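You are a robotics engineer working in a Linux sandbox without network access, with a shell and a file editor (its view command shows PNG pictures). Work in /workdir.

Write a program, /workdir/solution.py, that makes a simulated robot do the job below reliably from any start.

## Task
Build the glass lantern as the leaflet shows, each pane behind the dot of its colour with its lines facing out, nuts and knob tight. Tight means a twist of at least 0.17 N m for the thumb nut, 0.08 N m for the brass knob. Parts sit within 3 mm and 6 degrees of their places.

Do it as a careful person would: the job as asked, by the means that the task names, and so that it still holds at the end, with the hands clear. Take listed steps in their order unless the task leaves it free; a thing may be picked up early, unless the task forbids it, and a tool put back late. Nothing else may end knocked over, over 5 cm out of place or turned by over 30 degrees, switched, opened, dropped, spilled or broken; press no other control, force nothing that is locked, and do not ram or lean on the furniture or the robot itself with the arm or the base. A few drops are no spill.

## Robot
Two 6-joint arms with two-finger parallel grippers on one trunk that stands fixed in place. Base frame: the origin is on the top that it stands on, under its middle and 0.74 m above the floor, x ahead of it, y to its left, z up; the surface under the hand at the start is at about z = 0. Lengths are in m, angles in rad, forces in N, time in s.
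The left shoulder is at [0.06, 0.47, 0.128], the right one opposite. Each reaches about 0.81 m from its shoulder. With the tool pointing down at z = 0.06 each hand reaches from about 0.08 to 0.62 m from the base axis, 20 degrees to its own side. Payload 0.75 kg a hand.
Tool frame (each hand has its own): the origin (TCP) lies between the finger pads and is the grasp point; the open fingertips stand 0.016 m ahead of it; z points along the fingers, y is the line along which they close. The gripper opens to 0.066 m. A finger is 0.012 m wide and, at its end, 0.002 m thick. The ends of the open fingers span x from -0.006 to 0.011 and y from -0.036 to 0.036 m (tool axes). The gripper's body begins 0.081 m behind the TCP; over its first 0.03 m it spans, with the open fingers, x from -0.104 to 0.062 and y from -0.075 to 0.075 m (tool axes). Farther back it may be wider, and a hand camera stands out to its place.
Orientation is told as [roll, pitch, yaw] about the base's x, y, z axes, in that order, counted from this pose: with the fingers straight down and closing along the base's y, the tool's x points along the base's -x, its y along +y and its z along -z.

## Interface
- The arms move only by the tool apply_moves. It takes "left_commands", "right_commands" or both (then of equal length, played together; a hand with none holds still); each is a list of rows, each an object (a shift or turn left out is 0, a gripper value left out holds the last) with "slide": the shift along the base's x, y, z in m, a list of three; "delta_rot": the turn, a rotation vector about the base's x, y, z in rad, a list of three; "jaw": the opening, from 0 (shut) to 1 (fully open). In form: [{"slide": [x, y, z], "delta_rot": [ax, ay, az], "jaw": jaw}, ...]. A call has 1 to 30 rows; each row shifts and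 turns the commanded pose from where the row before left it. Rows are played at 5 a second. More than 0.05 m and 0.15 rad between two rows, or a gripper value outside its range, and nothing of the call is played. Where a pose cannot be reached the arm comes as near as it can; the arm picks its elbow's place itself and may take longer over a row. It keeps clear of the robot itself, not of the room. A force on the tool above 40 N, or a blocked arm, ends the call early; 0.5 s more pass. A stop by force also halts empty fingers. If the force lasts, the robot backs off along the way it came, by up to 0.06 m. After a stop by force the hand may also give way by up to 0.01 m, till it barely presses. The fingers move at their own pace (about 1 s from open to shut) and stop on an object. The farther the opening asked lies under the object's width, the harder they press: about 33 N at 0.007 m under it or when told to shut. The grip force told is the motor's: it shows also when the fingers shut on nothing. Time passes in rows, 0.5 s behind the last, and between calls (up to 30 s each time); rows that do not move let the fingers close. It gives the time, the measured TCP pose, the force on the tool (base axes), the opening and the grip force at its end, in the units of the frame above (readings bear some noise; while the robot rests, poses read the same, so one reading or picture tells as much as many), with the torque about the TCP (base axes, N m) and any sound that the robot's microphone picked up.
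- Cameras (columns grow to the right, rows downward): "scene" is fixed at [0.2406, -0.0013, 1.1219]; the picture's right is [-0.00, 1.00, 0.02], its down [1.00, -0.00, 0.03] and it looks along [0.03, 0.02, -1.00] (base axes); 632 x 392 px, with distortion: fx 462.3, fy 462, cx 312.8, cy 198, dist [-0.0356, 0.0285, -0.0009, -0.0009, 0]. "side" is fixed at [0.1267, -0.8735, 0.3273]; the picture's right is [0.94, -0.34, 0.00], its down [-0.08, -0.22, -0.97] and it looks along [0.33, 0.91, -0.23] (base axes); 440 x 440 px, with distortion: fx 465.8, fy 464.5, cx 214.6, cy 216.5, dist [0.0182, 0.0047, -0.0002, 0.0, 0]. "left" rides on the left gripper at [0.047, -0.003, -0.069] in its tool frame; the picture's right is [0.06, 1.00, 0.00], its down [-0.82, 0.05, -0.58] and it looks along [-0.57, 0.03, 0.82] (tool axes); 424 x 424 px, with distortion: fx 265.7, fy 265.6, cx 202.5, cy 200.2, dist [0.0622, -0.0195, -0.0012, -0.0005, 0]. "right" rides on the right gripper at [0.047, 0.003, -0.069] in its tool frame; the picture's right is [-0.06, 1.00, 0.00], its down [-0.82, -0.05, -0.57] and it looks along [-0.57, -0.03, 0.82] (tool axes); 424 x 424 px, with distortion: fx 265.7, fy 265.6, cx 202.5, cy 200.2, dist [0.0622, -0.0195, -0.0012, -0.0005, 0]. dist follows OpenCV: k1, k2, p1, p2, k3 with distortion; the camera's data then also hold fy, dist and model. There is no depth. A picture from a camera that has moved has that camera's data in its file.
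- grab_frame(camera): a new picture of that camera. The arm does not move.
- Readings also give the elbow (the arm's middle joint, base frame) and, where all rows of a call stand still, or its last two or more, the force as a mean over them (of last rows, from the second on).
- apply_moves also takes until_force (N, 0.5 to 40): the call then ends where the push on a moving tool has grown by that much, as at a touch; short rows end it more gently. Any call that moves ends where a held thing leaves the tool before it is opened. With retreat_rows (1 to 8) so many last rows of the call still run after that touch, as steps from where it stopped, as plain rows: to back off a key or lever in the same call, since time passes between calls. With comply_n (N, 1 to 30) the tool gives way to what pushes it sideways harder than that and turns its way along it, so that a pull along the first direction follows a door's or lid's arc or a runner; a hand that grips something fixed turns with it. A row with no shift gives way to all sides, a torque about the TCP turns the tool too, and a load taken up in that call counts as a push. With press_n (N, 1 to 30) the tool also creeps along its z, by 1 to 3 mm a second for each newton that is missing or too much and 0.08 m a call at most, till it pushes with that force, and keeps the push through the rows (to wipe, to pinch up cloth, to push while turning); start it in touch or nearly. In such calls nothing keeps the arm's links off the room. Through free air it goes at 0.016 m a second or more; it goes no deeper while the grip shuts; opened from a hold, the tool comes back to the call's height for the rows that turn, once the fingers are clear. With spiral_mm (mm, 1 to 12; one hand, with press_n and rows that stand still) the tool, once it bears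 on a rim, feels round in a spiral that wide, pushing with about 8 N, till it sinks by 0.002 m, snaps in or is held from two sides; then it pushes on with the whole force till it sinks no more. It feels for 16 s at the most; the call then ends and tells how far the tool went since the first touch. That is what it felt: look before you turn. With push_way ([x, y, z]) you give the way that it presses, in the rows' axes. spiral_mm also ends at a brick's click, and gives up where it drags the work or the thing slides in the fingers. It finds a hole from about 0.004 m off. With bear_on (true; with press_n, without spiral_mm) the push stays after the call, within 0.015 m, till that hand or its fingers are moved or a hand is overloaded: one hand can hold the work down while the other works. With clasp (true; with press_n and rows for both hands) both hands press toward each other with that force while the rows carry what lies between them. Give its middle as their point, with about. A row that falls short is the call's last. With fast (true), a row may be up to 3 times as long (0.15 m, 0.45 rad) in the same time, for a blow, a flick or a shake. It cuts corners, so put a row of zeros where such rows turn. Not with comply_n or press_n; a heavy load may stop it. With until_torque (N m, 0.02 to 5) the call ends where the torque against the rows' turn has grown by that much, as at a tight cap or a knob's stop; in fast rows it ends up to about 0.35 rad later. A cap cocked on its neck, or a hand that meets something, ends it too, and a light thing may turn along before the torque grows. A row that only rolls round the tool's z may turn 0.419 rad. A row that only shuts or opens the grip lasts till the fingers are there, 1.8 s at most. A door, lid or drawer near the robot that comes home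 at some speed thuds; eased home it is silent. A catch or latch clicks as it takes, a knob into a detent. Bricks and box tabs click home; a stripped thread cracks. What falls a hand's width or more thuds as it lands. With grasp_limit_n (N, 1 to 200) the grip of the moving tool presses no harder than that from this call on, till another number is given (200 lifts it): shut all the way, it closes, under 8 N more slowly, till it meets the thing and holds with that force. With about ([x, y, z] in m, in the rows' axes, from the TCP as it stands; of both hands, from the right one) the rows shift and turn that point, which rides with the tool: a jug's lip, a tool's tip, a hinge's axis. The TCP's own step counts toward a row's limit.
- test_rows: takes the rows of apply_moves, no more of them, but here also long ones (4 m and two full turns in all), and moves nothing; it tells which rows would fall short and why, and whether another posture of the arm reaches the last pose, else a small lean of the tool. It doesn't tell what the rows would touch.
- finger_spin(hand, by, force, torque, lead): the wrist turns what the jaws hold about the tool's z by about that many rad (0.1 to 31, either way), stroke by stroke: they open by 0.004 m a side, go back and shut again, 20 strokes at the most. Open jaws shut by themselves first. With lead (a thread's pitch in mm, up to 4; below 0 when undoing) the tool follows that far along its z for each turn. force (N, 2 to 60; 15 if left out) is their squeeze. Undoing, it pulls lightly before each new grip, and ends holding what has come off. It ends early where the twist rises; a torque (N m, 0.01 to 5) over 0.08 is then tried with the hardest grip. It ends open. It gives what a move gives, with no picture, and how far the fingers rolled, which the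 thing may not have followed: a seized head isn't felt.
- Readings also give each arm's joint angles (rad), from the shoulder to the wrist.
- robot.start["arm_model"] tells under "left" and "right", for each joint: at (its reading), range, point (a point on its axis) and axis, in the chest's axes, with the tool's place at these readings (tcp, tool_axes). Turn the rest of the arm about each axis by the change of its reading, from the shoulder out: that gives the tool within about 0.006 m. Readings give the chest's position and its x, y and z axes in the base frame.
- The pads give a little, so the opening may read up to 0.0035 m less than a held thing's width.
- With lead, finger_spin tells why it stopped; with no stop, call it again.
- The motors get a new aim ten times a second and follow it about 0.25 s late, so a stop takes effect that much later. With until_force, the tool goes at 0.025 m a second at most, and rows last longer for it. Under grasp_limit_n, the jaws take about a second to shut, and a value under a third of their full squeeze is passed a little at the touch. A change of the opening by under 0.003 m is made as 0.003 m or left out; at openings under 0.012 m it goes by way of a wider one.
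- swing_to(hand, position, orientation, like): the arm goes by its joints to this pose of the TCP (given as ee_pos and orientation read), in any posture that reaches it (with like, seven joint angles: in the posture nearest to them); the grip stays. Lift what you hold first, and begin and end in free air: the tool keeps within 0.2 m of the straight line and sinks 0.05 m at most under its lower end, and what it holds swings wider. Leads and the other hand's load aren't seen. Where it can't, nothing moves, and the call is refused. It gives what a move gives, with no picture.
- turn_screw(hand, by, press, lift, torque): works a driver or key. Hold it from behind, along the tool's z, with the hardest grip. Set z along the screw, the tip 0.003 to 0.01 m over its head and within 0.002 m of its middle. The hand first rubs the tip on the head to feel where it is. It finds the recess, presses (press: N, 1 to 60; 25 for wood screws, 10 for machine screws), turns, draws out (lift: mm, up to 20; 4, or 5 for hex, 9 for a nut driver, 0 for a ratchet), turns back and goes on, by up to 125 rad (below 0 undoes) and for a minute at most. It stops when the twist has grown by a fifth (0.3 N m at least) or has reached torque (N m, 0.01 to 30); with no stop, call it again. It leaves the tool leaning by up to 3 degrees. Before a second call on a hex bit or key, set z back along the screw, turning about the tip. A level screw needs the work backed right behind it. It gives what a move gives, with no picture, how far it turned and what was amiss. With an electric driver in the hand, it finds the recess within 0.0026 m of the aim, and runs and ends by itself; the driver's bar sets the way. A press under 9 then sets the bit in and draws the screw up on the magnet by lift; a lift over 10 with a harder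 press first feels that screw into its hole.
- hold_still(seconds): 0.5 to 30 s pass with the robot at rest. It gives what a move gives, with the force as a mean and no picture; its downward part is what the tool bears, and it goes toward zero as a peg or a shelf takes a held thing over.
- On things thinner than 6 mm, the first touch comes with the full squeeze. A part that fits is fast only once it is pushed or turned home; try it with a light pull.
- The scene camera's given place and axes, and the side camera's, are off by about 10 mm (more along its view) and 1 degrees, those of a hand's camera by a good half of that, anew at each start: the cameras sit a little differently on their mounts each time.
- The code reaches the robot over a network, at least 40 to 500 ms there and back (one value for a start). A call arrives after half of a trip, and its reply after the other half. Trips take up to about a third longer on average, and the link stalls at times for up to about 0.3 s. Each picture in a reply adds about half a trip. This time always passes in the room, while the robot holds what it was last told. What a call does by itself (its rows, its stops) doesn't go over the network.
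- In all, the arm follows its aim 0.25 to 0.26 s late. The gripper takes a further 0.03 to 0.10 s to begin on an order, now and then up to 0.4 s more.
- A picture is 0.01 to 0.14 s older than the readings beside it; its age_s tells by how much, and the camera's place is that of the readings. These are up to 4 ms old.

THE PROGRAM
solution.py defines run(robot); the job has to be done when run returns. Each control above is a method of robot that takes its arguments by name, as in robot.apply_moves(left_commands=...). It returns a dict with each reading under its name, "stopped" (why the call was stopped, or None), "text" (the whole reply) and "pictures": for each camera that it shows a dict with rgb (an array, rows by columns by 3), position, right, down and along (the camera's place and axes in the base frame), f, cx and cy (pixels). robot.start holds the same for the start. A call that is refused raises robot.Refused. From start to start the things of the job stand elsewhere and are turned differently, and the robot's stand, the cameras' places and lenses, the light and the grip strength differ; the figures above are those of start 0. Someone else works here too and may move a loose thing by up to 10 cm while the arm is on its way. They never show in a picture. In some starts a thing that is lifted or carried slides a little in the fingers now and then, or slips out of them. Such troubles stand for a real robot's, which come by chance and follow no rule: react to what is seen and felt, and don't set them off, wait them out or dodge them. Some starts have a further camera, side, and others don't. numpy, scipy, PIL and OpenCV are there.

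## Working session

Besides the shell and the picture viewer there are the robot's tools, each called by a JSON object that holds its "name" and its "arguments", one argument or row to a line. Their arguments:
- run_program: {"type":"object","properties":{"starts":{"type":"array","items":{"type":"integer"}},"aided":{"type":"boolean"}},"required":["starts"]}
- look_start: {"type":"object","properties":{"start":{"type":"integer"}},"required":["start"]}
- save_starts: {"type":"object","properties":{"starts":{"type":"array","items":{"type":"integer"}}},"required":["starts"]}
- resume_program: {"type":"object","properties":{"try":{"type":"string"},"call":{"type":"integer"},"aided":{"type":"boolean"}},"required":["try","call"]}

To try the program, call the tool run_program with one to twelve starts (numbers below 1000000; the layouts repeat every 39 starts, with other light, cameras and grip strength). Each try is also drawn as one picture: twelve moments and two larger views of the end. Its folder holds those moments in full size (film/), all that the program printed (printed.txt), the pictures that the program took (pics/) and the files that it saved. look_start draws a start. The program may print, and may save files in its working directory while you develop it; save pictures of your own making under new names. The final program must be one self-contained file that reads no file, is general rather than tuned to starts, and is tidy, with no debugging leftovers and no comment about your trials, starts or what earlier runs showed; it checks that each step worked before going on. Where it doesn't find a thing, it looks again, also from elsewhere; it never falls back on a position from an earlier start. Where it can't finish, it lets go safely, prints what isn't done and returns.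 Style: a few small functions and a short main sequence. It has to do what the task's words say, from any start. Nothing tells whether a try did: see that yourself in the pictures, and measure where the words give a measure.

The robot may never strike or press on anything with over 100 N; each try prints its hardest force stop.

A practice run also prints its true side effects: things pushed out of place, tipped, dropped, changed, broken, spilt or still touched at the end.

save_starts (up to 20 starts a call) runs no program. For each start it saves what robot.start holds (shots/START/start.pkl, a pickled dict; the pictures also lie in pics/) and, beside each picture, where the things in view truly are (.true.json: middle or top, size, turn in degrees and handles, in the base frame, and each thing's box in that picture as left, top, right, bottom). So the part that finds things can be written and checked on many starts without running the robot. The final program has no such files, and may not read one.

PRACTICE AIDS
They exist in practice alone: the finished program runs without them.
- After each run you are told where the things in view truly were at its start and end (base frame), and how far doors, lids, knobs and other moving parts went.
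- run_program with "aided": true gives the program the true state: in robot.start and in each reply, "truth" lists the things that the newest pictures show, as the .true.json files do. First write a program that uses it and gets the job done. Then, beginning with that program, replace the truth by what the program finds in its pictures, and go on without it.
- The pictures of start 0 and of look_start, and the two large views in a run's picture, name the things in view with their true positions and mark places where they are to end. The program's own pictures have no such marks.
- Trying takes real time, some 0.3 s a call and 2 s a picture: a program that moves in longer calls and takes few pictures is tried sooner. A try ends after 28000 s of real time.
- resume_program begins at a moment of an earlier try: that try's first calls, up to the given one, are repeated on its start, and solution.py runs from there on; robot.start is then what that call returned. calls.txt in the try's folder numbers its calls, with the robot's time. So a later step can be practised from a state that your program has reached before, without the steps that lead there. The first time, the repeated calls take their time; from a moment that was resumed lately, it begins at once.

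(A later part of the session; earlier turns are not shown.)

```bash
cd /workdir && cat src/g_find.py
```

```text
# ---------------------------------------------------------------- finding things

Look = collections.namedtuple("Look", "count levels top radius tint share")
LOOKS = {
    "base": Look(1, [0], 0.017, BASE_RADIUS, (-0.12, -0.2, -0.8), 0.6),
    "ring": Look(1, [0, 0.016], RING_HEIGHT, RING_RADIUS, (0.15, -0.05, -0.8), 0.4),
    "post": Look(6, [0, 0.014], POST_HEIGHT, 0.012, (0.19, -0.03, -1.15), 0.5),
    "pane": Look(6, [0.012], PANE_HEIGHT, 0.003, None, 0.47),
    "cap": Look(1, [0], 0.0075, 0.034, (0.55, 0.3, -0.6), 0.55),
    "candle": Look(1, [0], 0.0485, 0.02, (-0.13, -0.19, 0.2), 0.5),
    "cup": Look(1, [0], 0.032, 0.0235, (-0.06, -0.09, -0.14), 0.33),
    "nut": Look(3, [0, 0.014], 0.012, 0.0125, (0.05, 0.4, -0.15), 0.55),
    "knob": Look(1, [0], 0.02, 0.0125, (0.09, 0.45, -0.35), 0.55),
}
BRASS = ("nut", "knob")
SLANTS = {"nut": 0.6, "knob": 0.15}
TOPPLED = {"nut": [np.pi / 2], "knob": [1.17, np.pi / 2]}
PERCHES = {"cup": 0.023, "candle": 0.023, "ring": max(ROD_TOPS), "nut": ROOF, "cap": ROOF, "knob": ROOF}
HUES = {"red": -0.1, "orange": 0.95, "yellow": 1.55, "green": 2.2, "blue": -2.05, "purple": -1.2}
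LEAFLET = (0.19, 0.42, 0.21)


def wood_tint(view):
    """The tint of the table top in a view: that of the brighter half of what it shows at table level."""
    cells = CELLS[20:260:4, 20:-20:4].reshape(-1, 3)
    uv = view.project(cells[view.shows(cells)])
    if len(uv) < 20:
        uv = np.argwhere(view.unhidden[::8, ::8] > 0.9)[:, ::-1] * 8
    tints = tint_of(sample(view.image, uv[None])[0])
    return np.median(tints[tints[:, 2] >= np.median(tints[:, 2])], axis=0)


class Survey:
    """Views from above, laid over each other on level planes: what is at a plane's height comes out sharp."""

    def __init__(self, views):
        self.views = views
        for view in views:
            view.wood = wood_tint(view)

    def from_above(self, height):
        """For each view: its picture on the plane, and how well it sees each cell."""
        cells = cv2.resize(CELLS, None, fx=0.2, fy=0.2, interpolation=cv2.INTER_AREA) + height * Z
        for view in self.views:
            ray = view.pose[:3, 3] - cells
            weight = 0.09 * ray[..., 2] ** 4 / norm(ray, axis=2) ** 6
            maps = cv2.resize(np.dstack([view.project(cells), weight]).astype(np.float32), CELLS.shape[1::-1])
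            yield view, sample(view.image, maps), maps[..., 2] * sample(view.unhidden, maps).clip(0, 1)

    def layer(self, height):
        """The mean grain and the mean tint, against the wood's, on a plane."""
        total, weights = 0, 0.02
        for view, image, weight in self.from_above(height):
            total = total + np.dstack([grain_of(image, 0.3), tint_of(image) - view.wood]) * weight[..., None]
            weights = weights + weight
        return np.split(total / weights[..., None], [2], axis=2)

    def covered(self):
        """The cells where the views agree that something other than the bare table is seen."""
        odd, weights = 0, 0.002
        for view, image, weight in self.from_above(0.004):
            red, green, bright = np.moveaxis(cv2.GaussianBlur(tint_of(image) - view.wood, (0, 0), 1), -1, 0)
            odd = odd + weight * ((abs(red - 0.25 * green) > 0.06) | (abs(green - 0.1) > 0.27) | (bright < -0.8))
            weights = weights + weight
        return odd > 0.6 * weights

    def nearest(self, point, count):
        """The views that show a point best."""
        views = [view for view in self.views if view.shows(point[None])[0] and norm(view.pose[:3, 3] - point) < 0.65]
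        return sorted(views, key=lambda view: norm((view.pose[:3, 3] - point) * [1.5, 1.5, 1]))[:count]

    def tints(self, points):
        """The tints of some neighbouring points in each of the nearest views."""
        views = [view for view in self.nearest(points.mean(0), 9) if view.shows(points).all()][:5]
        return np.array([tint_of(sample(view.image, view.project(points)[None])[0]) - view.wood for view in views]
                        or [0 * points])


def votes(grain, outline, yaws=(0,)):
    """For each cell, how much of a level outline lies on edges when its origin is there, and at which yaw."""
    size, best, best_yaw = int(norm(outline[:, :2], axis=1).max() / CELL) + 2, -np.inf, 0
    for yaw in yaws:
        kernels = np.zeros((2, 2 * size + 1, 2 * size + 1), np.float32)
        points, normals = (outline[:, i:i + 3] @ rot(Z * yaw).T for i in (0, 6))
        for (x, y, _), (nx, ny, _) in zip((points / CELL).round().astype(int) + size, normals):
            kernels[:, x, y] += np.array([ny * ny - nx * nx, 2 * nx * ny]) / len(outline)
        score = sum(cv2.filter2D(grain[..., i].copy(), -1, kernels[i], borderType=cv2.BORDER_CONSTANT) for i in (0, 1))
        best, best_yaw = np.maximum(score, best), np.where(score > best, yaw, best_yaw)
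    return best, best_yaw


def disc_mean(image, radius):
    disc = cv2.getStructuringElement(cv2.MORPH_ELLIPSE, (2 * int(radius / CELL) + 1,) * 2).astype(np.float32)
    return cv2.filter2D(image, -1, disc / disc.sum())


def peaks(score, count):
    spots = np.argwhere(score == ndimage.maximum_filter(score, 17))
    return [tuple(spot) for spot in spots[np.argsort(-score[tuple(spots.T)])[:count]]]


def proposals(survey, kind, count, more_levels=()):
    """Likely poses of a kind of part, the likeliest first, each with its score."""
    look, found = LOOKS[kind], []
    for level in look.levels + list(more_levels):
        grain, tint = survey.layer(level + look.top)
        if kind == "pane":
            top = np.vstack([segment(side * Y - 0.028 * X, side * Y + 0.028 * X, Y, 28) for side in (0.003, -0.003)])
            score, yaw = votes(grain, top, np.arange(0, np.pi, np.pi / 30))
            score += 0.4 * norm(disc_mean(tint, 0.002)[..., :2], axis=2).clip(0, 0.7)
        else:
            score, yaw = votes(grain, circle(look.radius, 0, 120))
            score -= norm((disc_mean(tint, 0.8 * look.radius) - look.tint) * [1, 0.7, 0.4], axis=2)
        found += [(score[spot], upright(CELLS[spot] + level * Z, yaw[spot])) for spot in peaks(score, count)]
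    return sorted(found, key=lambda pair: -pair[0])[:count]


def has_hole(survey, T, top):
    """Whether the middle of a brass part's top is much darker than the rest of it."""
    spots = np.vstack([circle(r, top, 8)[:, :3] for r in (0.0007, 0.002, 0.0035, 0.007)])
    brightness = survey.tints(carry(T, spots))[..., 2]
    return np.median(np.median(brightness[:, 24:], axis=1) - brightness[:, :24].min(1)) > 0.55


def is_clear(survey, T, top):
    """Whether the wood's own colour shows through a part."""
    red, _, bright = np.median(survey.tints(carry(T, circle(0.014, top, 12)[:, :3])), axis=(0, 1))
    return -0.2 < red < 0.06 and bright > -0.6


def groove_marks(view, T, turns):
    """How clearly the walls of a groove show in a post's top, in each of these directions from its x axis."""
    corners = np.array([(0.0107, 0.0035, 0), (0.006, 0.0035, 0), (0.006, -0.0035, 0), (0.0107, -0.0035, 0)]) + POST_HEIGHT * Z
    walls = np.vstack([np.linspace(a, b, 6)[1:-1] + side * np.cross(b - a, Z) / norm(b - a)
                       for a, b in zip(corners, corners[1:]) for side in (0.0013, -0.0013)])
    uv = view.project(np.array([carry(T @ upright(0 * Z, turn), walls) for turn in turns]))
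    sides = tint_of(sample(view.image, uv)).reshape(len(turns), 3, 2, 4, 3).mean(3)
    return np.sqrt(norm(sides[:, :, 0] - sides[:, :, 1], axis=2)).mean(1)


def groove_turn(sights):
    """The turn that puts a post's grooves where the views show them, given each view with the post's pose in it."""
    turns = np.arange(-36, 36) * np.pi / 36
    return turns[np.argmax(sum(groove_marks(view, T, turns + side) for view, T in sights for side in (SIXTH, -SIXTH)))]


def at_rest(part, T, rise, turn):
    """The freedom of a part that rests at a pose, with so much in height and in yaw, and the frame that it is told in."""
    if not part.lying:
        return [0.003, 0.003, rise, FIXED, FIXED, turn if part.handling.turns else FIXED], pose(T[:3, 3])
    middle = upright(carry(T, part.handling.height * Z), bearing(T[:3, 2]))
    return [0.003, 0.003, rise, FIXED, 0.05 if part.kind == "knob" else FIXED, turn], middle


def best_fit(views, part, starts):
    """Fits a resting part to the views from each start. Gives the best pose, and each view's own pose and share."""
    T = max((fit(views, part, T, *at_rest(part, T, 0.002, 0.2), (4, 3, 2)) for T in starts), key=lambda x: x[1])[0]
    return T, *zip(*[fit([view], part, T, [0.0015] * 3 + [FIXED] * 3, spans=(3, 2, 2))[:2] for view in views])


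def examine(survey, kind, T):
    """Fits a standing part to the nearest views; gives its pose and the share of its outline that they show."""
    views = survey.nearest(carry(T, LOOKS[kind].top * Z), 4)
    yaws = {"post": np.arange(12) * np.pi / 6, "ring": np.arange(20) * SIXTH / 20}.get(kind, [0])
    T, poses, shares = best_fit(views, Part(kind, T), [T @ upright(0 * Z, yaw) for yaw in yaws])
    if kind == "post":
        T = T @ upright(0 * Z, groove_turn(list(zip(views, poses))))
    return T, np.mean(shares) * is_genuine(survey, kind, T, np.mean(shares))


def examine_lying(survey, kind, T):
    """The same for a part that has fallen on its side."""
    look = LOOKS[kind]
    views = survey.nearest(carry(T, look.top * Z), 4)
    toppled = [pose(0.012 * Z, rot(Y * slant)) @ pose(-0.6 * look.top * Z) for slant in TOPPLED[kind]]
    levels = [ROOF] if T[2, 3] > EAVES else look.levels
    starts = [upright([*T[:2, 3], level], yaw) @ rest
              for level, yaw, rest in itertools.product(levels, np.arange(16) * np.pi / 8, toppled)]
    starts = [scan(views, SHAPES[kind], start, [0.009, 0.009, 0], count=1)[0] for start in starts]
    T, _, shares = best_fit(views, Part(kind, toppled[0]), starts)
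    return T, np.mean(shares)


def is_genuine(survey, kind, T, share):
    """Tells a part whose outline fits by this share from the things that look like it."""
    top = LOOKS[kind].top
    if kind not in BRASS:
        return kind != "cup" or is_clear(survey, T, top)
    if share < LOOKS[kind].share or has_hole(survey, T, top) != (kind == "nut"):
        return False
    return share > 0.8 or all(examine_lying(survey, other, T)[1] < share for other in BRASS)


def find_parts(bench, survey, kind, examine, strictness):
    """Looks for the missing parts of a kind wherever nothing else is known to be; once it is their turn, also on the lantern."""
    look, found, parts = LOOKS[kind], [], bench.loose(kind)
    wanted, perch = look.count - len(bench.seated(kind)), [PERCHES[kind]] if kind == bench.due and kind in PERCHES else []
    for score, T in proposals(survey, kind, 4 * look.count + 8, perch) if len(parts) < wanted else ():
        middle = carry(T, look.top / 2 * Z)
        vacant = all(solid.distance(middle) > 0.004 for solid in bench.obstacles())
        if score > -0.05 and vacant and (apart(T, bench.base.pose) < BASE_RADIUS) == (T[2, 3] in perch):
            T, share = examine(survey, kind, T) if survey.nearest(carry(T, look.top * Z), 1) else (T, 0)
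            doubt = 0.25 * sum(apart(T, spot) < 0.015 for spot in bench.letdowns)
            found += [(share + score / 2 - doubt, T)] if share > strictness * look.share else []
    for _, T in sorted(found, key=lambda pair: -pair[0]):
        if len(parts) < wanted and all(apart(T, part.pose) > 0.02 for part in parts):
            parts.append(Part(kind, T))
            bench.parts.append(parts[-1])


def name_colours(tints, names):
    """Gives each of the tints another of the names, by its hue."""
    misfit = [[abs(wrap(bearing(tint) - HUES[name])) ** 2 for name in names] for tint in tints]
    return [names[index] for index in linear_sum_assignment(misfit)[1]]


def pane_tint(survey, pane, start=-0.02, end=0.02):
    """The tint along a stretch of the line of a pane's top."""
    top = segment([start, 0, PANE_HEIGHT], [end, 0, PANE_HEIGHT], Y, 9)[:, :3]
    return np.median(survey.tints(carry(pane.pose, top)), axis=(0, 1))[:2]


def shows_colour(view, pane):
    """Whether a view from above has a pane's colour where its top should be."""
    tint = pane_tint(Survey([view]), pane)
    return norm(tint) > 0.55 and name_colours([tint], COLOURS) == [pane.colour]


def is_between_posts(view, pane):
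    """Whether a pane's colour shows in its slot, and ends at the posts."""
    survey = Survey([view])
    posts = [pane_tint(survey, pane, 0.035 * side, 0.046 * side) for side in (1, -1)]
    return shows_colour(view, pane) and norm(posts - pane_tint(survey, pane), axis=1).min() > 0.3


def lines_on(view, T):
    """How clearly thin upright lines show near the top of the face that looks along a pane's y axis."""
    face = np.arange(-0.023, 0.0231, 0.0005)[:, None, None] * X + 0.003 * Y + np.arange(0.076, 0.092, 0.002)[:, None] * Z
    profile = np.log(sample(view.image, view.project(carry(T, face))).clip(0) + 20).mean((1, 2))
    return np.sort(np.abs(profile - ndimage.median_filter(profile, 17, mode="nearest")))[-8:].mean()


def read_dots(survey, base):
    spot = circle(0.003, BASE_TOP, 6)[:, :3]
    tints = [np.median(survey.tints(carry(base.pose, spot + 0.08 * heading(k * SIXTH))), axis=(0, 1)) for k in range(6)]
    return name_colours(tints, COLOURS)


def rod_lengths(survey, base):
    """For each rod, how clearly it goes on above the height of the short ones."""
    scores = np.zeros(6)
    for view, k in itertools.product(survey.views, range(6)):
        stretch = Shape(lambda eye: flanks([(0.003, 0.134), (0.003, 0.141)], eye, 4, at=RODS[k]))
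        _, uv, normal, _ = outline_in(view, stretch, base.pose)
        for (u, v), (nx, ny) in zip(uv.round().astype(int), normal):
            scores[k] += view.grain[v, u] @ [nx * nx - ny * ny, 2 * nx * ny]
    return scores


def landmarks(bench, *without):
    """The parts by whose edges the lantern is told, and the solids of all the others."""
    marks = [part for part in bench.built if part.kind in ("base", "post", "ring", "cap") and part not in without]
    return marks, solids_of(part for part in bench.parts if part not in marks + list(without))


def find_lantern(bench, survey):
    """Finds anew where the base stands with all that is built on it."""
    yaw, trials = bearing(bench.base.pose[:3, 0]), []
    spots = [bench.base.pose] + [T for _, T in proposals(survey, "base", 4)]
    for turn, spot in itertools.product(np.array([0, 1, -1, 2, -2, 3]) * SIXTH / 7, spots):
        bench.shift_lantern(upright(spot[:3, 3], yaw + turn) @ inv(bench.base.pose))
        views, (marks, others) = survey.nearest(carry(spot, 0.05 * Z), 5), landmarks(bench)
        if views:
            body = Body(bench.built, bench.base.pose, [0.01, 0.01, 0.001, FIXED, FIXED, 0.1])
            hits, _ = adjust(views, marks, [body], (8, 5, 3, 3), others)
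            trials.append((share_of(np.concatenate(hits)), bench.base.pose))
            if trials[-1][0] > 0.6:
                break
    bench.shift_lantern(max(trials, key=lambda trial: trial[0])[1] @ inv(bench.base.pose))


def find_wall(survey):
    """The wall behind the table: the last long straight edge across it."""
    edge = np.vstack([segment(0.25 * side * Y, 0.52 * side * Y, X, 100) for side in (1, -1)])
    score, yaw = (values[:, len(CELLS[0]) // 2] for values in votes(survey.layer(0)[0], edge, np.arange(-4, 5) * 0.007))
    row = np.argmax(score * (CELLS[:, 0, 0] > 0.62))
    return box((0, 0.1), (-1, 1), (0, 0.7)).at(upright(CELLS[row, 0, 0] * X, yaw[row]))


def find_leaflet(survey):
    """The leaflet's stand, a tent whose foot is a rectangle of white card."""
    depth, width, height = LEAFLET
    grain, tint = survey.layer(0)
    foot = np.vstack([segment(-width / 2 * Y, width / 2 * Y, X, 200)] + [
        segment(side * Y, side * Y + depth * X, Y, 80) for side in (width / 2, -width / 2)])
    score, yaw = votes(grain, foot, np.arange(-0.3, 0.301, 0.015))
    card = cv2.boxFilter((tint[..., 1] < -0.15) * (tint[..., 2] > -0.6) * 1.0, -1, (int(width / CELL), 40), anchor=(-1, 0))
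    spot = peaks(score + 0.5 * card, 1)[0]
    tent = Solid([(x, y, z) for x, z in ((0, 0), (depth, 0), (0.65 * depth, height)) for y in (-width / 2, width / 2)])
    return tent.at(upright(CELLS[spot], yaw[spot]))


def find_clutter(bench, survey):
    """For each cell, the distance to whatever else covers the table: holders, and things that are no part of the job."""
    mask = survey.covered()
    for solid in bench.fixtures + solids_of(part for part in bench.parts if part.pose[2, 3] < 0.006 + 0.0125 * part.lying):
        mask[mask] = solid.distance(CELLS[mask] + solid.points[:, 2].min() * Z + 0.001 * Z) > 0.01
    return CELL * ndimage.distance_transform_edt(~ndimage.binary_opening(mask, np.ones((7, 7))))


def survey_poses(arm, round_):
    """Where a hand goes to look over its half of the table; each round looks from somewhat other places."""
    inward = -np.sign(arm.shoulder[1])
    fan = np.array([76, 50, 24, -2]) - 9 * (round_ % 2)
    stations = [(0.42, 0.29, 0, a) for a in fan] + [(0.2, 0.29, 0, a) for a in fan[::-1]] + [(0.47, 0.29, 2.5, a) for a in fan]
    stations += [(0.23, 0.22, 2.7, a) for a in fan[::-1]]
    swing = -0.35 * (round_ % 3)
    return [arm.within_reach(pose(arm.shoulder * [1, 1, 0] + radius * heading(inward * np.radians(angle)) + height * Z,
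                                  tool_axes(inward * (np.radians(angle) + turn + swing))))
            for radius, height, turn, angle in stations]


def take_stock(bench):
    """Looks over the whole table, and finds anew every part that is not yet in its place."""
    views = []
    for arm in bench.arms:
        for T in survey_poses(arm, bench.surveys):
            if arm.reaches(T) and gap(hand(T, OPEN), bench.fixtures) > 0.02:
                travel(bench, arm, T, opening=OPEN)
                views.append(snap(arm))
    bench.surveys += 1
    read_table(bench, Survey(views))


def read_table(bench, survey):
    bench.walls = [find_wall(survey), find_leaflet(survey)]
    bench.parts = bench.built
    find_lantern(bench, survey)
    for kind in LOOKS:
        find_parts(bench, survey, kind, examine, 0.8)
    for kind in BRASS:
        find_parts(bench, survey, kind, examine_lying, 1.1)
    panes = bench.loose("pane")
    if panes:
        left = [colour for colour in COLOURS if colour not in [pane.colour for pane in bench.seated("pane")]]
        for pane, colour in zip(panes, name_colours([pane_tint(survey, pane) for pane in panes], left)):
            pane.colour = colour
    bench.clutter = find_clutter(bench, survey)
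```

```bash
cd /workdir && cat src/j_build.py
```

```text
# ---------------------------------------------------------------- building

Seat = collections.namedtuple("Seat", "name kind anchor local entry colour", defaults=[None])
LOOSE_FITS = ("cup", "candle", "cap")
LEVER = {"pane": 0.029, "ring": ROD_CIRCLE, "post": 0.015}
PROBES = [[0 * X, 0 * X]] + [[0 * X] + [r * heading(a * np.pi / 2) for a in (1, 3, 0, 2, 0.5, 2.5, 1.5, 3.5)] for r in (1, 2)]


def seats_of(dots):
    """The leaflet's steps after the first: which part goes where, and how far above its seat its guide begins."""
    posts = [Seat("post %d" % (k + 1), "post", "base", upright(RODS[k] + BASE_TOP * Z, (k + 3.5) * SIXTH),
                  ROD_TOPS[k] - BASE_TOP) for k in range(6)]
    panes = [Seat(colour + " pane", "pane", "base", upright(PANE_CIRCLE * heading(k * SIXTH) + RAIL_TOP * Z, (k - 1.5) * SIXTH),
                  EAVES - RAIL_TOP, colour) for k, colour in enumerate(dots)]
    nuts = [Seat("thumb nut %d" % (k // 2 + 1), "nut", "base", pose(RODS[k] + ROOF * Z), ROD_TOPS[k] - ROOF) for k in (1, 3, 5)]
    return [Seat("cup", "cup", "base", pose(BASE_TOP * Z), 0.005),
            Seat("candle", "candle", "base", pose(0.0255 * Z), 0.0265),
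            *posts,
            *panes,
            Seat("top ring", "ring", "base", pose(EAVES * Z), max(ROD_TOPS) - EAVES),
            *nuts,
            Seat("cap", "cap", "ring", pose(0.0032 * Z), 0.0048),
            Seat("knob", "knob", "cap", pose(0.0366 * Z), 0.008)]


def locate(bench, seat):
    return bench.seated(seat.anchor)[0].pose @ seat.local


def read_lines(bench, pane):
    """Looks at both faces of a pane, and turns its pose so that its y axis leaves the lined one."""
    arm, marks = bench.nearer_arm(pane.pose), []
    for _ in range(2):
        pane.pose = pane.pose @ upright(0 * Z, np.pi)
        facing, target = bearing(-pane.pose[:3, 1]), carry(pane.pose, 0.085 * Z)
        poses = (viewpoint(arm, target, facing + skew, tipping(facing + skew, lean), distance)
                 for distance, lean, skew in itertools.product((0.2, 0.25), (0.4, 0.2), (0, 0.35, -0.35)))
        travel(bench, arm, first_free(bench, arm, poses), opening=OPEN)
        view = snap(arm)
        T, _ = refit(bench, [view], pane, [0.003] * 3 + [FIXED] * 3)
        marks.append(lines_on(view, T))
    if marks[0] > marks[1]:
        pane.pose = pane.pose @ upright(0 * Z, np.pi)


def fetch(bench, seat):
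    """Takes the part for a seat, by way of a place on the table if no one arm can do it. Gives the part."""
    def best_way(parts):
        ways = [plan(bench, part, locate(bench, seat), seat.entry + 0.012, seat.kind in THREADS) for part in parts]
        return min(ways, key=lambda way: way.cost)

    parts = [part for part in bench.loose(seat.kind) if part.colour == seat.colour]
    if not parts:
        raise Trouble("no %s was found" % seat.kind)
    if seat.kind == "pane":
        read_lines(bench, parts[0])
    for part in parts:
        if part.lying:
            stand_up(bench, part)
    way = best_way(parts)
    if not way.arm and not HANDLING[seat.kind].turns:
        owner = bench.nearer_arm(locate(bench, seat))
        part = min(parts, key=lambda part: owner.span(part.pose[:3, 3]))
        mover = bench.nearer_arm(part.pose)
        shift_part(bench, plan_shift(
            bench, part, lambda spots: 30 * (owner.span(spots) - 0.555).clip(0) + 5 * (mover.span(spots) - 0.555).clip(0),
            lambda spot: best_way([Part(part.kind, spot)]).cost))
        way = best_way([part])
    if not way.arm:
        raise Trouble("no arm can bring the %s to its place" % seat.kind)
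    way.part.seat = seat._replace(local=seat.local @ inv(locate(bench, seat)) @ way.seat)
    bench.builder = way.arm
    take(bench, way)
    return way.part


def post_watcher(bench, arm, part):
    """Brings the other hand's camera to where it sees the mouth of a part's guide from the side."""
    watcher, seat, hold = bench.other(arm), locate(bench, part.seat), inv(part.pose) @ arm.tcp
    mouth = carry(seat, part.seat.entry * Z)
    heights = np.linspace(-0.02, max(0.05, offset_of(part, seat)[0][2] + 0.01), 5)
    sweep = [solid for height, turn in itertools.product(heights, np.arange(10 if part.kind in THREADS else 1) * np.pi / 5)
             for solid in hand(arm.within_reach(seat @ upright(height * Z, turn) @ hold, mouth), 0.045)]
    across = arm.tcp[:3, 0 if part.kind in ("post", "pane", "ring") else 1]

    def cost_of(option):
        azimuth, dip, distance, ahead = option
        stale = sum(max(0, 0.7 - abs(wrap(azimuth - earlier))) for earlier in part.watched_from)
        return (0.7 * abs(heading(azimuth) @ across) + 0.1 * abs(azimuth - watcher.radial(mouth))
                + 1.5 * dip + 8 * distance + abs(ahead - 0.5) + 2 * stale)

    options = itertools.product(watcher.radial(mouth) + np.arange(-4, 5) * 0.25, (0.3, 0.45, 0.6),
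                                (0.2, 0.225, 0.25, 0.28), (0.35, 0.5, 0.65))
    poses = (viewpoint(watcher, mouth, azimuth, tipping(azimuth, np.pi / 2 - dip - ahead), distance, ahead)
             for azimuth, dip, distance, ahead in sorted(options, key=cost_of))
    watcher.go(*route(bench, watcher, first_free(bench, watcher, poses, sweep)), opening=OPEN)
    bench.watcher, bench.mismatch = watcher, pose()
    part.watched_from = [bearing(-watcher.tcp[:3, 0])]


def both_views(bench, arm, part):
    """Pictures by the hand that works on a part and by the one that watches it."""
    if not bench.watcher:
        post_watcher(bench, arm, part)
    own, side = snap(arm), snap(bench.watcher)
    side.pose = bench.mismatch @ side.pose
    side.blinds += fingers(inv(side.pose) @ arm.tcp, arm.opening)
    return [own, side]


def match(bench, views, body):
    """Fits the lantern, the watcher's camera and one part to both views at once.

    Gives the share of the part's outline that was found, or 1 where too little of it can show to doubt it."""
    (part,), before = body.things, views[1].pose
    marks, others = landmarks(bench, part)
    frame = upright(carry(locate(bench, part.seat), part.seat.entry * Z))
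    bodies = [Body(bench.built, frame, LANTERN_FREEDOM), Body(views[1:], frame, [0.003] * 3 + [0.005] * 3), body]
    bodies += [Body([cap], cap.pose, [0.002] * 2 + [FIXED] * 4) for cap in marks if cap.kind == "cap"]
    hits, _ = adjust(views, [part] + marks, bodies, others=others)
    for mark, found in zip(marks, hits[1:]):
        if mark.kind == "cap" and share_of(found) < 0.62:  # It may hang on the knob, and has to go back to the middle.
            mark.pose = locate(bench, mark.seat)
    bench.mismatch = views[1].pose @ inv(before) @ bench.mismatch
    if share_of(np.concatenate(hits[1:])) < 0.35:
        raise Trouble("the lantern is no longer where it was seen")
    return share_of(hits[0]) if len(hits[0]) > 35 else 1.0


def in_seat(part):
    """A part in its guide as a body."""
    play = 0.002 if part.kind in LOOSE_FITS else 0.0007
    return Body([part], part.pose, [play, play, 0.003, FIXED, FIXED, 0.05 if part.handling.turns else FIXED])


def see_offset(bench, arm, doubt=0.72):
    """Looks with both hands, and gives the held part's shift and turn from its seat."""
    part = arm.held
    views = both_views(bench, arm, part)
    share = match(bench, views, in_fingers(arm))
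    if part.kind == "pane" and trace_pane(bench, views[1], part):
        share = match(bench, views, in_fingers(arm))
    if share < doubt:
        see_held(bench, arm, views)
        if match(bench, views, in_fingers(arm)) < 0.6 * LOOKS[part.kind].share:
            raise Trouble("the %s is not seen in the fingers" % part.seat.name)
    arm.grip = inv(arm.tcp) @ part.pose
    return offset_of(part, locate(bench, part.seat))


def over_seat(bench, arm, height, aside=np.zeros(3)):
    """The tool pose that has the held part at a height over its seat."""
    seat = arm.held.seat
    return carrying(arm, locate(bench, seat) @ pose(aside), height, seat.entry)


def hover(bench, arm):
    seat = arm.held.seat
    travel(bench, arm, over_seat(bench, arm, max(seat.entry + 0.03, max(ROD_TOPS) + 0.015 - locate(bench, seat)[2, 3])))
    see_offset(bench, arm)


def check_grip(arm):
    """A tipped nut does not take its thread, and a pane that is held off its middle droops."""
    kind = arm.held.kind
    if kind in THREADS and arm.grip[2, 2] > -np.cos(0.17) or kind == "pane" and abs(carry(inv(arm.grip), 0.016 * Z)[0]) > 0.011:
        raise Trouble("the %s has shifted in the fingers" % arm.held.seat.name)


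def line_up(bench, arm, probe):
    """Brings the held part just over the mouth of its guide, till it is seen there or already in it. Gives the gap."""
    seat, play = arm.held.seat, arm.held.handling.play
    aside = 1.4 * play * probe
    for attempt in range(12):
        check_grip(arm)
        arm.go(*[over_seat(bench, arm, seat.entry + height, aside) for height in (0.012, 0.004)], stride=0.004)
        shift, turn = see_offset(bench, arm)
        miss = norm((shift - aside)[:2] * ([0.6, 1] if seat.kind == "pane" else 1)) + 0.5 * abs(turn) * LEVER.get(seat.kind, 0)
        if miss < play * (1 + attempt / 8) or shift[2] < seat.entry - 0.001:
            break
    return shift[2] - seat.entry


def lower(bench, arm):
    """Lowers the held part for as long as it follows; tells whether it got to its seat."""
    def slide(start, end):
        levels = np.linspace(start, end, 4 + int(abs(end - start) / 0.005))
        arm.follow([over_seat(bench, arm, level) for level in levels], learn=0)

    seat, stalls = arm.held.seat, 0
    last = seat.entry
    while True:
        shift, _ = see_offset(bench, arm, 0.4)
        height, shallow = shift[2], seat.entry - shift[2] < min(0.015, max(0.005, seat.entry / 3))
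        if norm(shift[:2]) > 0.0045:
            rise(arm, seat.entry + 0.004 - height)
            return False
        if height < min(0.003 + 0.0003 * stalls, seat.entry / 2):
            return True
        if height > last - 0.002:
            if shallow:
                return False
            stalls += 1
        if stalls > 3:
            slide(height, seat.entry + 0.01)
            raise Trouble("the %s sticks" % seat.name)
        slide(height - 0.003, max(height - (0.02 if shallow or stalls else 1), -0.004 * (1 + min(stalls, 2))))
        last = height


def centre(bench, arm):
    """Sets a part that has play on its seat down again, till it stands in the middle."""
    for _ in range(3 * (arm.held.kind in LOOSE_FITS)):
        if norm(offset_of(arm.held, locate(bench, arm.held.seat))[0][:2]) > 0.0014:
            arm.alight(over_seat(bench, arm, -0.0005))
            see_offset(bench, arm, 0.4)


def insert(bench, arm):
    """Finds the mouth of the guide with the held part, and lowers the part to its seat."""
    for probes in PROBES:
        hover(bench, arm)
        for probe in probes:
            sink(arm, line_up(bench, arm, probe) + 0.009)
            if lower(bench, arm):
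                return centre(bench, arm)
    raise Trouble("the %s does not go in" % arm.held.seat.name)


def height_of(bench, part):
    return offset_of(part, locate(bench, part.seat))[0][2]


def see_seated(bench, arm, part):
    """Measures a part in its guide with both hands; gives the share of its outline that was found."""
    seat = locate(bench, part.seat)
    shift, turn = offset_of(part, seat)
    kept = [part.kind in LOOSE_FITS] * 2 + [part.kind in THREADS or 0.003 < shift[2] < 0.007]
    part.pose = seat @ upright(np.clip(shift * kept, [-0.003, -0.003, 0], [0.003, 0.003, 0.007]), turn * (part.kind == "post"))
    views = both_views(bench, arm, part)
    share = match(bench, views, in_seat(part))
    if part.kind == "post" and share < 0.8:
        on_rails = [locate(bench, part.seat) @ upright((RAIL_TOP - BASE_TOP) * Z, yaw) for yaw in np.arange(30) * np.pi / 15]
        part.pose, _ = refit(bench, views, part, in_seat(part).freedom, starts=on_rails)
        share = match(bench, views, in_seat(part))
    return share


def is_seated(bench, arm, part):
    """Whether a part is seen in its guide."""
    outlined = see_seated(bench, arm, part) > max(0.43, 0.9 * LOOKS[part.kind].share)
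    return outlined and (part.kind != "pane" or is_between_posts(snap(arm), part))


def settle(bench, arm, part):
    """Takes hold again of a part that is in its guide but off its seat, and works it into place."""
    grip, turn = arm.grip, offset_of(part, locate(bench, part.seat))[1] * (part.kind == "post")
    twist = np.clip(-turn, -0.7, 0.7)
    close_in(bench, arm, part, upright(0 * Z, -turn - twist / 2) @ inv(grip), [0.02], see_seated, part.handling.force)
    part.seated = False
    arm.go(turned_about(arm.tcp, part.pose[:3, 3], twist * Z), learn=0)
    if height_of(bench, part) > 0.002:
        sink(arm, height_of(bench, part) + 0.005)
    centre(bench, arm)
    let_go(arm)
    part.seated, arm.grip = True, grip


def leave(bench, arm, part):
    """Draws the open hand off a part and checks that the part sits on its seat; sets it right if it is a little off."""
    for play in (0.0016, 0.002, 0.0026):
        rise(arm, 0.045)
        part.seated = is_seated(bench, arm, part)
        shift, turn = offset_of(part, locate(bench, part.seat))
        if part.seated and norm(shift) < 0.003 and abs(turn) < 0.1 and (part.kind not in LOOSE_FITS or norm(shift[:2]) < play):
            part.pose = locate(bench, part.seat) @ pose(shift * [1, 1, 0] * (part.kind == "cap"))
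            return
        if not part.seated or part.kind in THREADS:
            break
        settle(bench, arm, part)
    raise Trouble("the %s is not in its place" % part.seat.name)


# ---------------------------------------------------------------- screwing

# The twists are the wrist's readings, so they allow for its friction; the push keeps the cap from turning with the knob.
Thread = collections.namedtuple("Thread", "enough plenty push")
THREADS = {"nut": Thread(0.3, 0.36, 0), "knob": Thread(0.17, 0.23, 11)}
PITCH, FLAT, ACROSS_FLATS = 0.001, np.pi / 4, 0.0233


def stroke_for(bench, arm, T):
    """The turn about the upright, by whole flats of a nut, that winds the wrist back from a pose, and the stroke from there."""
    angles = np.linspace(-2.78, 2.78, 38) - arm.readings_for(T)[5]
    free = [gap(hand(T @ upright(0 * Z, angle), 0.04), bench.fixtures) > 0.012 for angle in angles]
    runs = [[angle for angle, _ in run] for clear, run in itertools.groupby(zip(angles, free), lambda x: x[1]) if clear]
    longest = max(runs, key=len, default=[0])
    back = FLAT * np.floor(-longest[0] / FLAT)
    if longest[-1] + back < 0.3:
        raise Trouble("the hand has no room to turn")
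    return back, longest[-1] + back


def turn_wrist(arm, aim, angle, **options):
    """Turns the wrist alone, clockwise, on from the joints' commands in aim."""
    aims = np.tile(aim, (2 + int(abs(angle) / 0.14), 1))
    aims[:, 5] += np.linspace(0, angle, len(aims))
    arm.play(aims, **options)
    if not is_holding(arm, arm.held):
        raise Trouble("the %s has slipped from the fingers" % arm.held.kind)


def roll(arm, angle, push, **options):
    """Turns the wrist while the arm pushes down so many newtons."""
    turn_wrist(arm, arm.q + friction(arm.q)[0] + push * give(arm.q), angle, **options)


def tighten(arm, stroke, thread):
    """Turns the held part on in short steps, till the twist is there or the fingers slip; tells whether it is tight."""
    start, end, twist, peak = arm.tcp, arm.q[5] + stroke, 0, 0
    roll(arm, 0, thread.push)
    while arm.q[5] < end - 0.15:
        turn_wrist(arm, arm.aim, 0.1 if twist > 0.12 else 0.2, pause=2)
        if norm((arm.tcp - start)[:3, 3]) > 0.0065:
            break
        twist = arm.reply[arm.side + "_wrist_torque"][2]
        peak = max(peak, twist)
        if peak > thread.plenty or peak > max(thread.enough, twist + 0.05):
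            break
    return peak > thread.enough


def on_thread(bench, part):
    """Whether a nut or the knob, as last seen, is upright and well down its thread."""
    if part.kind not in THREADS or not part.seat:
        return False
    shift, _ = offset_of(part, locate(bench, part.seat))
    return shift[2] < part.seat.entry - 0.0014 and norm(shift[:2]) < 0.003 and part.pose[2, 2] > np.cos(0.17)


def start_thread(bench, arm):
    """Sets the held part on its thread and gives it a first turn."""
    part = arm.held
    back, stroke = stroke_for(bench, arm, over_seat(bench, arm, 0))
    part.seat = part.seat._replace(local=part.seat.local @ upright(0 * Z, back))
    hover(bench, arm)
    for probe in PROBES[0] + PROBES[1]:
        sink(arm, line_up(bench, arm, probe) + 0.008)
        wound = arm.q[5]
        roll(arm, stroke, 6, until_torque=0.15)
        see_offset(bench, arm)
        if on_thread(bench, part):
            return arm.relax()
        roll(arm, wound - arm.q[5], 0)
    raise Trouble("the %s does not take its thread" % part.seat.name)


def regrip(bench, arm, part, height, on_corners):
    """Winds the open hand back and grips a part on its thread; gives the stroke that the wrist has from there."""
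    seat = locate(bench, part.seat)
    azimuth = bearing(-(inv(seat) @ arm.tcp)[:3, 0]) + on_corners * FLAT / 2
    back, stroke = stroke_for(bench, arm, seat @ hold_of(part.kind, azimuth))
    part.pose, hold = lifted(seat, max(0, height)), hold_of(part.kind, azimuth + back)
    if norm((part.pose @ hold - arm.tcp)[:3, 3]) > 0.02:
        travel(bench, arm, lifted(part.pose @ hold, 0.03), opening=0.045)
        see_seated(bench, arm, part)
    close_in(bench, arm, part, hold, [], see_seated, 33)
    return stroke


def fasten(bench, arm, part):
    """Turns a part down its thread, stroke by stroke, till it is tight."""
    thread, height, on_corners, tight = THREADS[part.kind], height_of(bench, part), False, False
    total = idle = 0
    while not tight:
        if total > 90 or idle > 25:
            raise Trouble("the %s does not get tight" % part.seat.name)
        stroke = regrip(bench, arm, part, height, on_corners)
        height, wound = (height + 2 * height_of(bench, part)) / 3, arm.q[5]
        if height < 0.0021:
            push = min(thread.push, 0.4 * arm.reply[arm.side + "_finger_force"]) * (1 + max(0, idle - 6) / 25)
            tight = tighten(arm, stroke, thread._replace(push=push))
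        else:
            roll(arm, stroke, 4, until_torque=0.15)
        turned, on_corners = arm.q[5] - wound, arm.opening > ACROSS_FLATS
        arm.relax()
        let_go(arm)
        total, idle = total + max(1, turned), idle + turned * (height < 0.0006)
        height -= PITCH * turned / (2 * np.pi)


# ---------------------------------------------------------------- the job

def install(bench, seat):
    """Brings a part to its seat and checks it there; takes up the work where an earlier attempt left it."""
    bench.due = seat.kind
    part = next((part for part in bench.seated(seat.kind) if part.seat.name == seat.name), None)
    bench.workpiece = part = part or bench.builder.held or fetch(bench, seat)
    if not part.seated:
        (start_thread if seat.kind in THREADS else insert)(bench, bench.builder)
        let_go(bench.builder)
        part.seated = True
    if seat.kind in THREADS:
        fasten(bench, bench.builder, part)
    leave(bench, bench.builder, part)
    bench.workpiece = None


def free_hands(bench):
    """Opens each hand, unless it carries a part, and raises it."""
    for arm in bench.arms:
        arm.relax()
        if arm.held and (arm.held.seated or on_thread(bench, arm.held) or not is_holding(arm, arm.held)):
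            let_go(arm)
        elif not arm.held:
            arm.jaws(min(OPEN, arm.opening + 0.012))
    for arm in bench.arms:
        if arm.tcp[2, 3] < 0.22 and arm is not bench.watcher:
            rise(arm, 0.23 - arm.tcp[2, 3])


def stayed(bench, arm, part):
    """Whether a part that has left the fingers at its guide is seen in it, on a second look."""
    if apart(part.pose, locate(bench, part.seat)) > 0.01:
        return False
    travel(bench, arm, arm.within_reach(lifted(locate(bench, part.seat), 0.045) @ inv(arm.grip)), opening=part.handling.clear)
    part.seated = is_seated(bench, arm, part)
    if not part.seated:
        bench.parts.remove(part)
    return part.seated


def recover(bench, attempt):
    """Sorts things out after a mishap. Every other time, or if the part is lost, looks over the whole table anew."""
    free_hands(bench)
    part, held = bench.workpiece, bench.builder.held
    bench.workpiece = part if held else None
    if part and (held or stayed(bench, bench.builder, part)) and attempt % 2:
        return
    for arm in bench.arms:
        if arm.held:
            put_away(bench, arm)
    bench.workpiece = None
    if bench.dots:
        take_stock(bench)
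    if part and part.seated:
        stayed(bench, bench.builder, part)


def persist(bench, step, *arguments):
    """Tries a step, and tries again after a mishap or after pictures that gave nothing to work with."""
    for attempt in range(8):
        try:
            if attempt:
                recover(bench, attempt)
            return step(bench, *arguments)
        except (Trouble, ValueError) as trouble:
            print("Trouble:", trouble)
    raise Trouble("too many mishaps")


def withdraw(bench):
    """Stands whatever is still in hand on the table, and parks both arms."""
    free_hands(bench)
    for arm in bench.arms:
        if arm.held:
            put_away(bench, arm)
        park(bench, arm)


def run(robot):
    bench, undone = Bench(robot), ["everything"]
    try:
        persist(bench, place_base)
        undone = [seat.name for seat in seats_of(bench.dots)]
        for seat in seats_of(bench.dots):
            persist(bench, install, seat)
            undone.remove(seat.name)
    except Trouble:
        print("Not done:", ", ".join(undone))
    try:
        persist(bench, withdraw)
    except Trouble:
        print("Not done: the hands are not parked")
```

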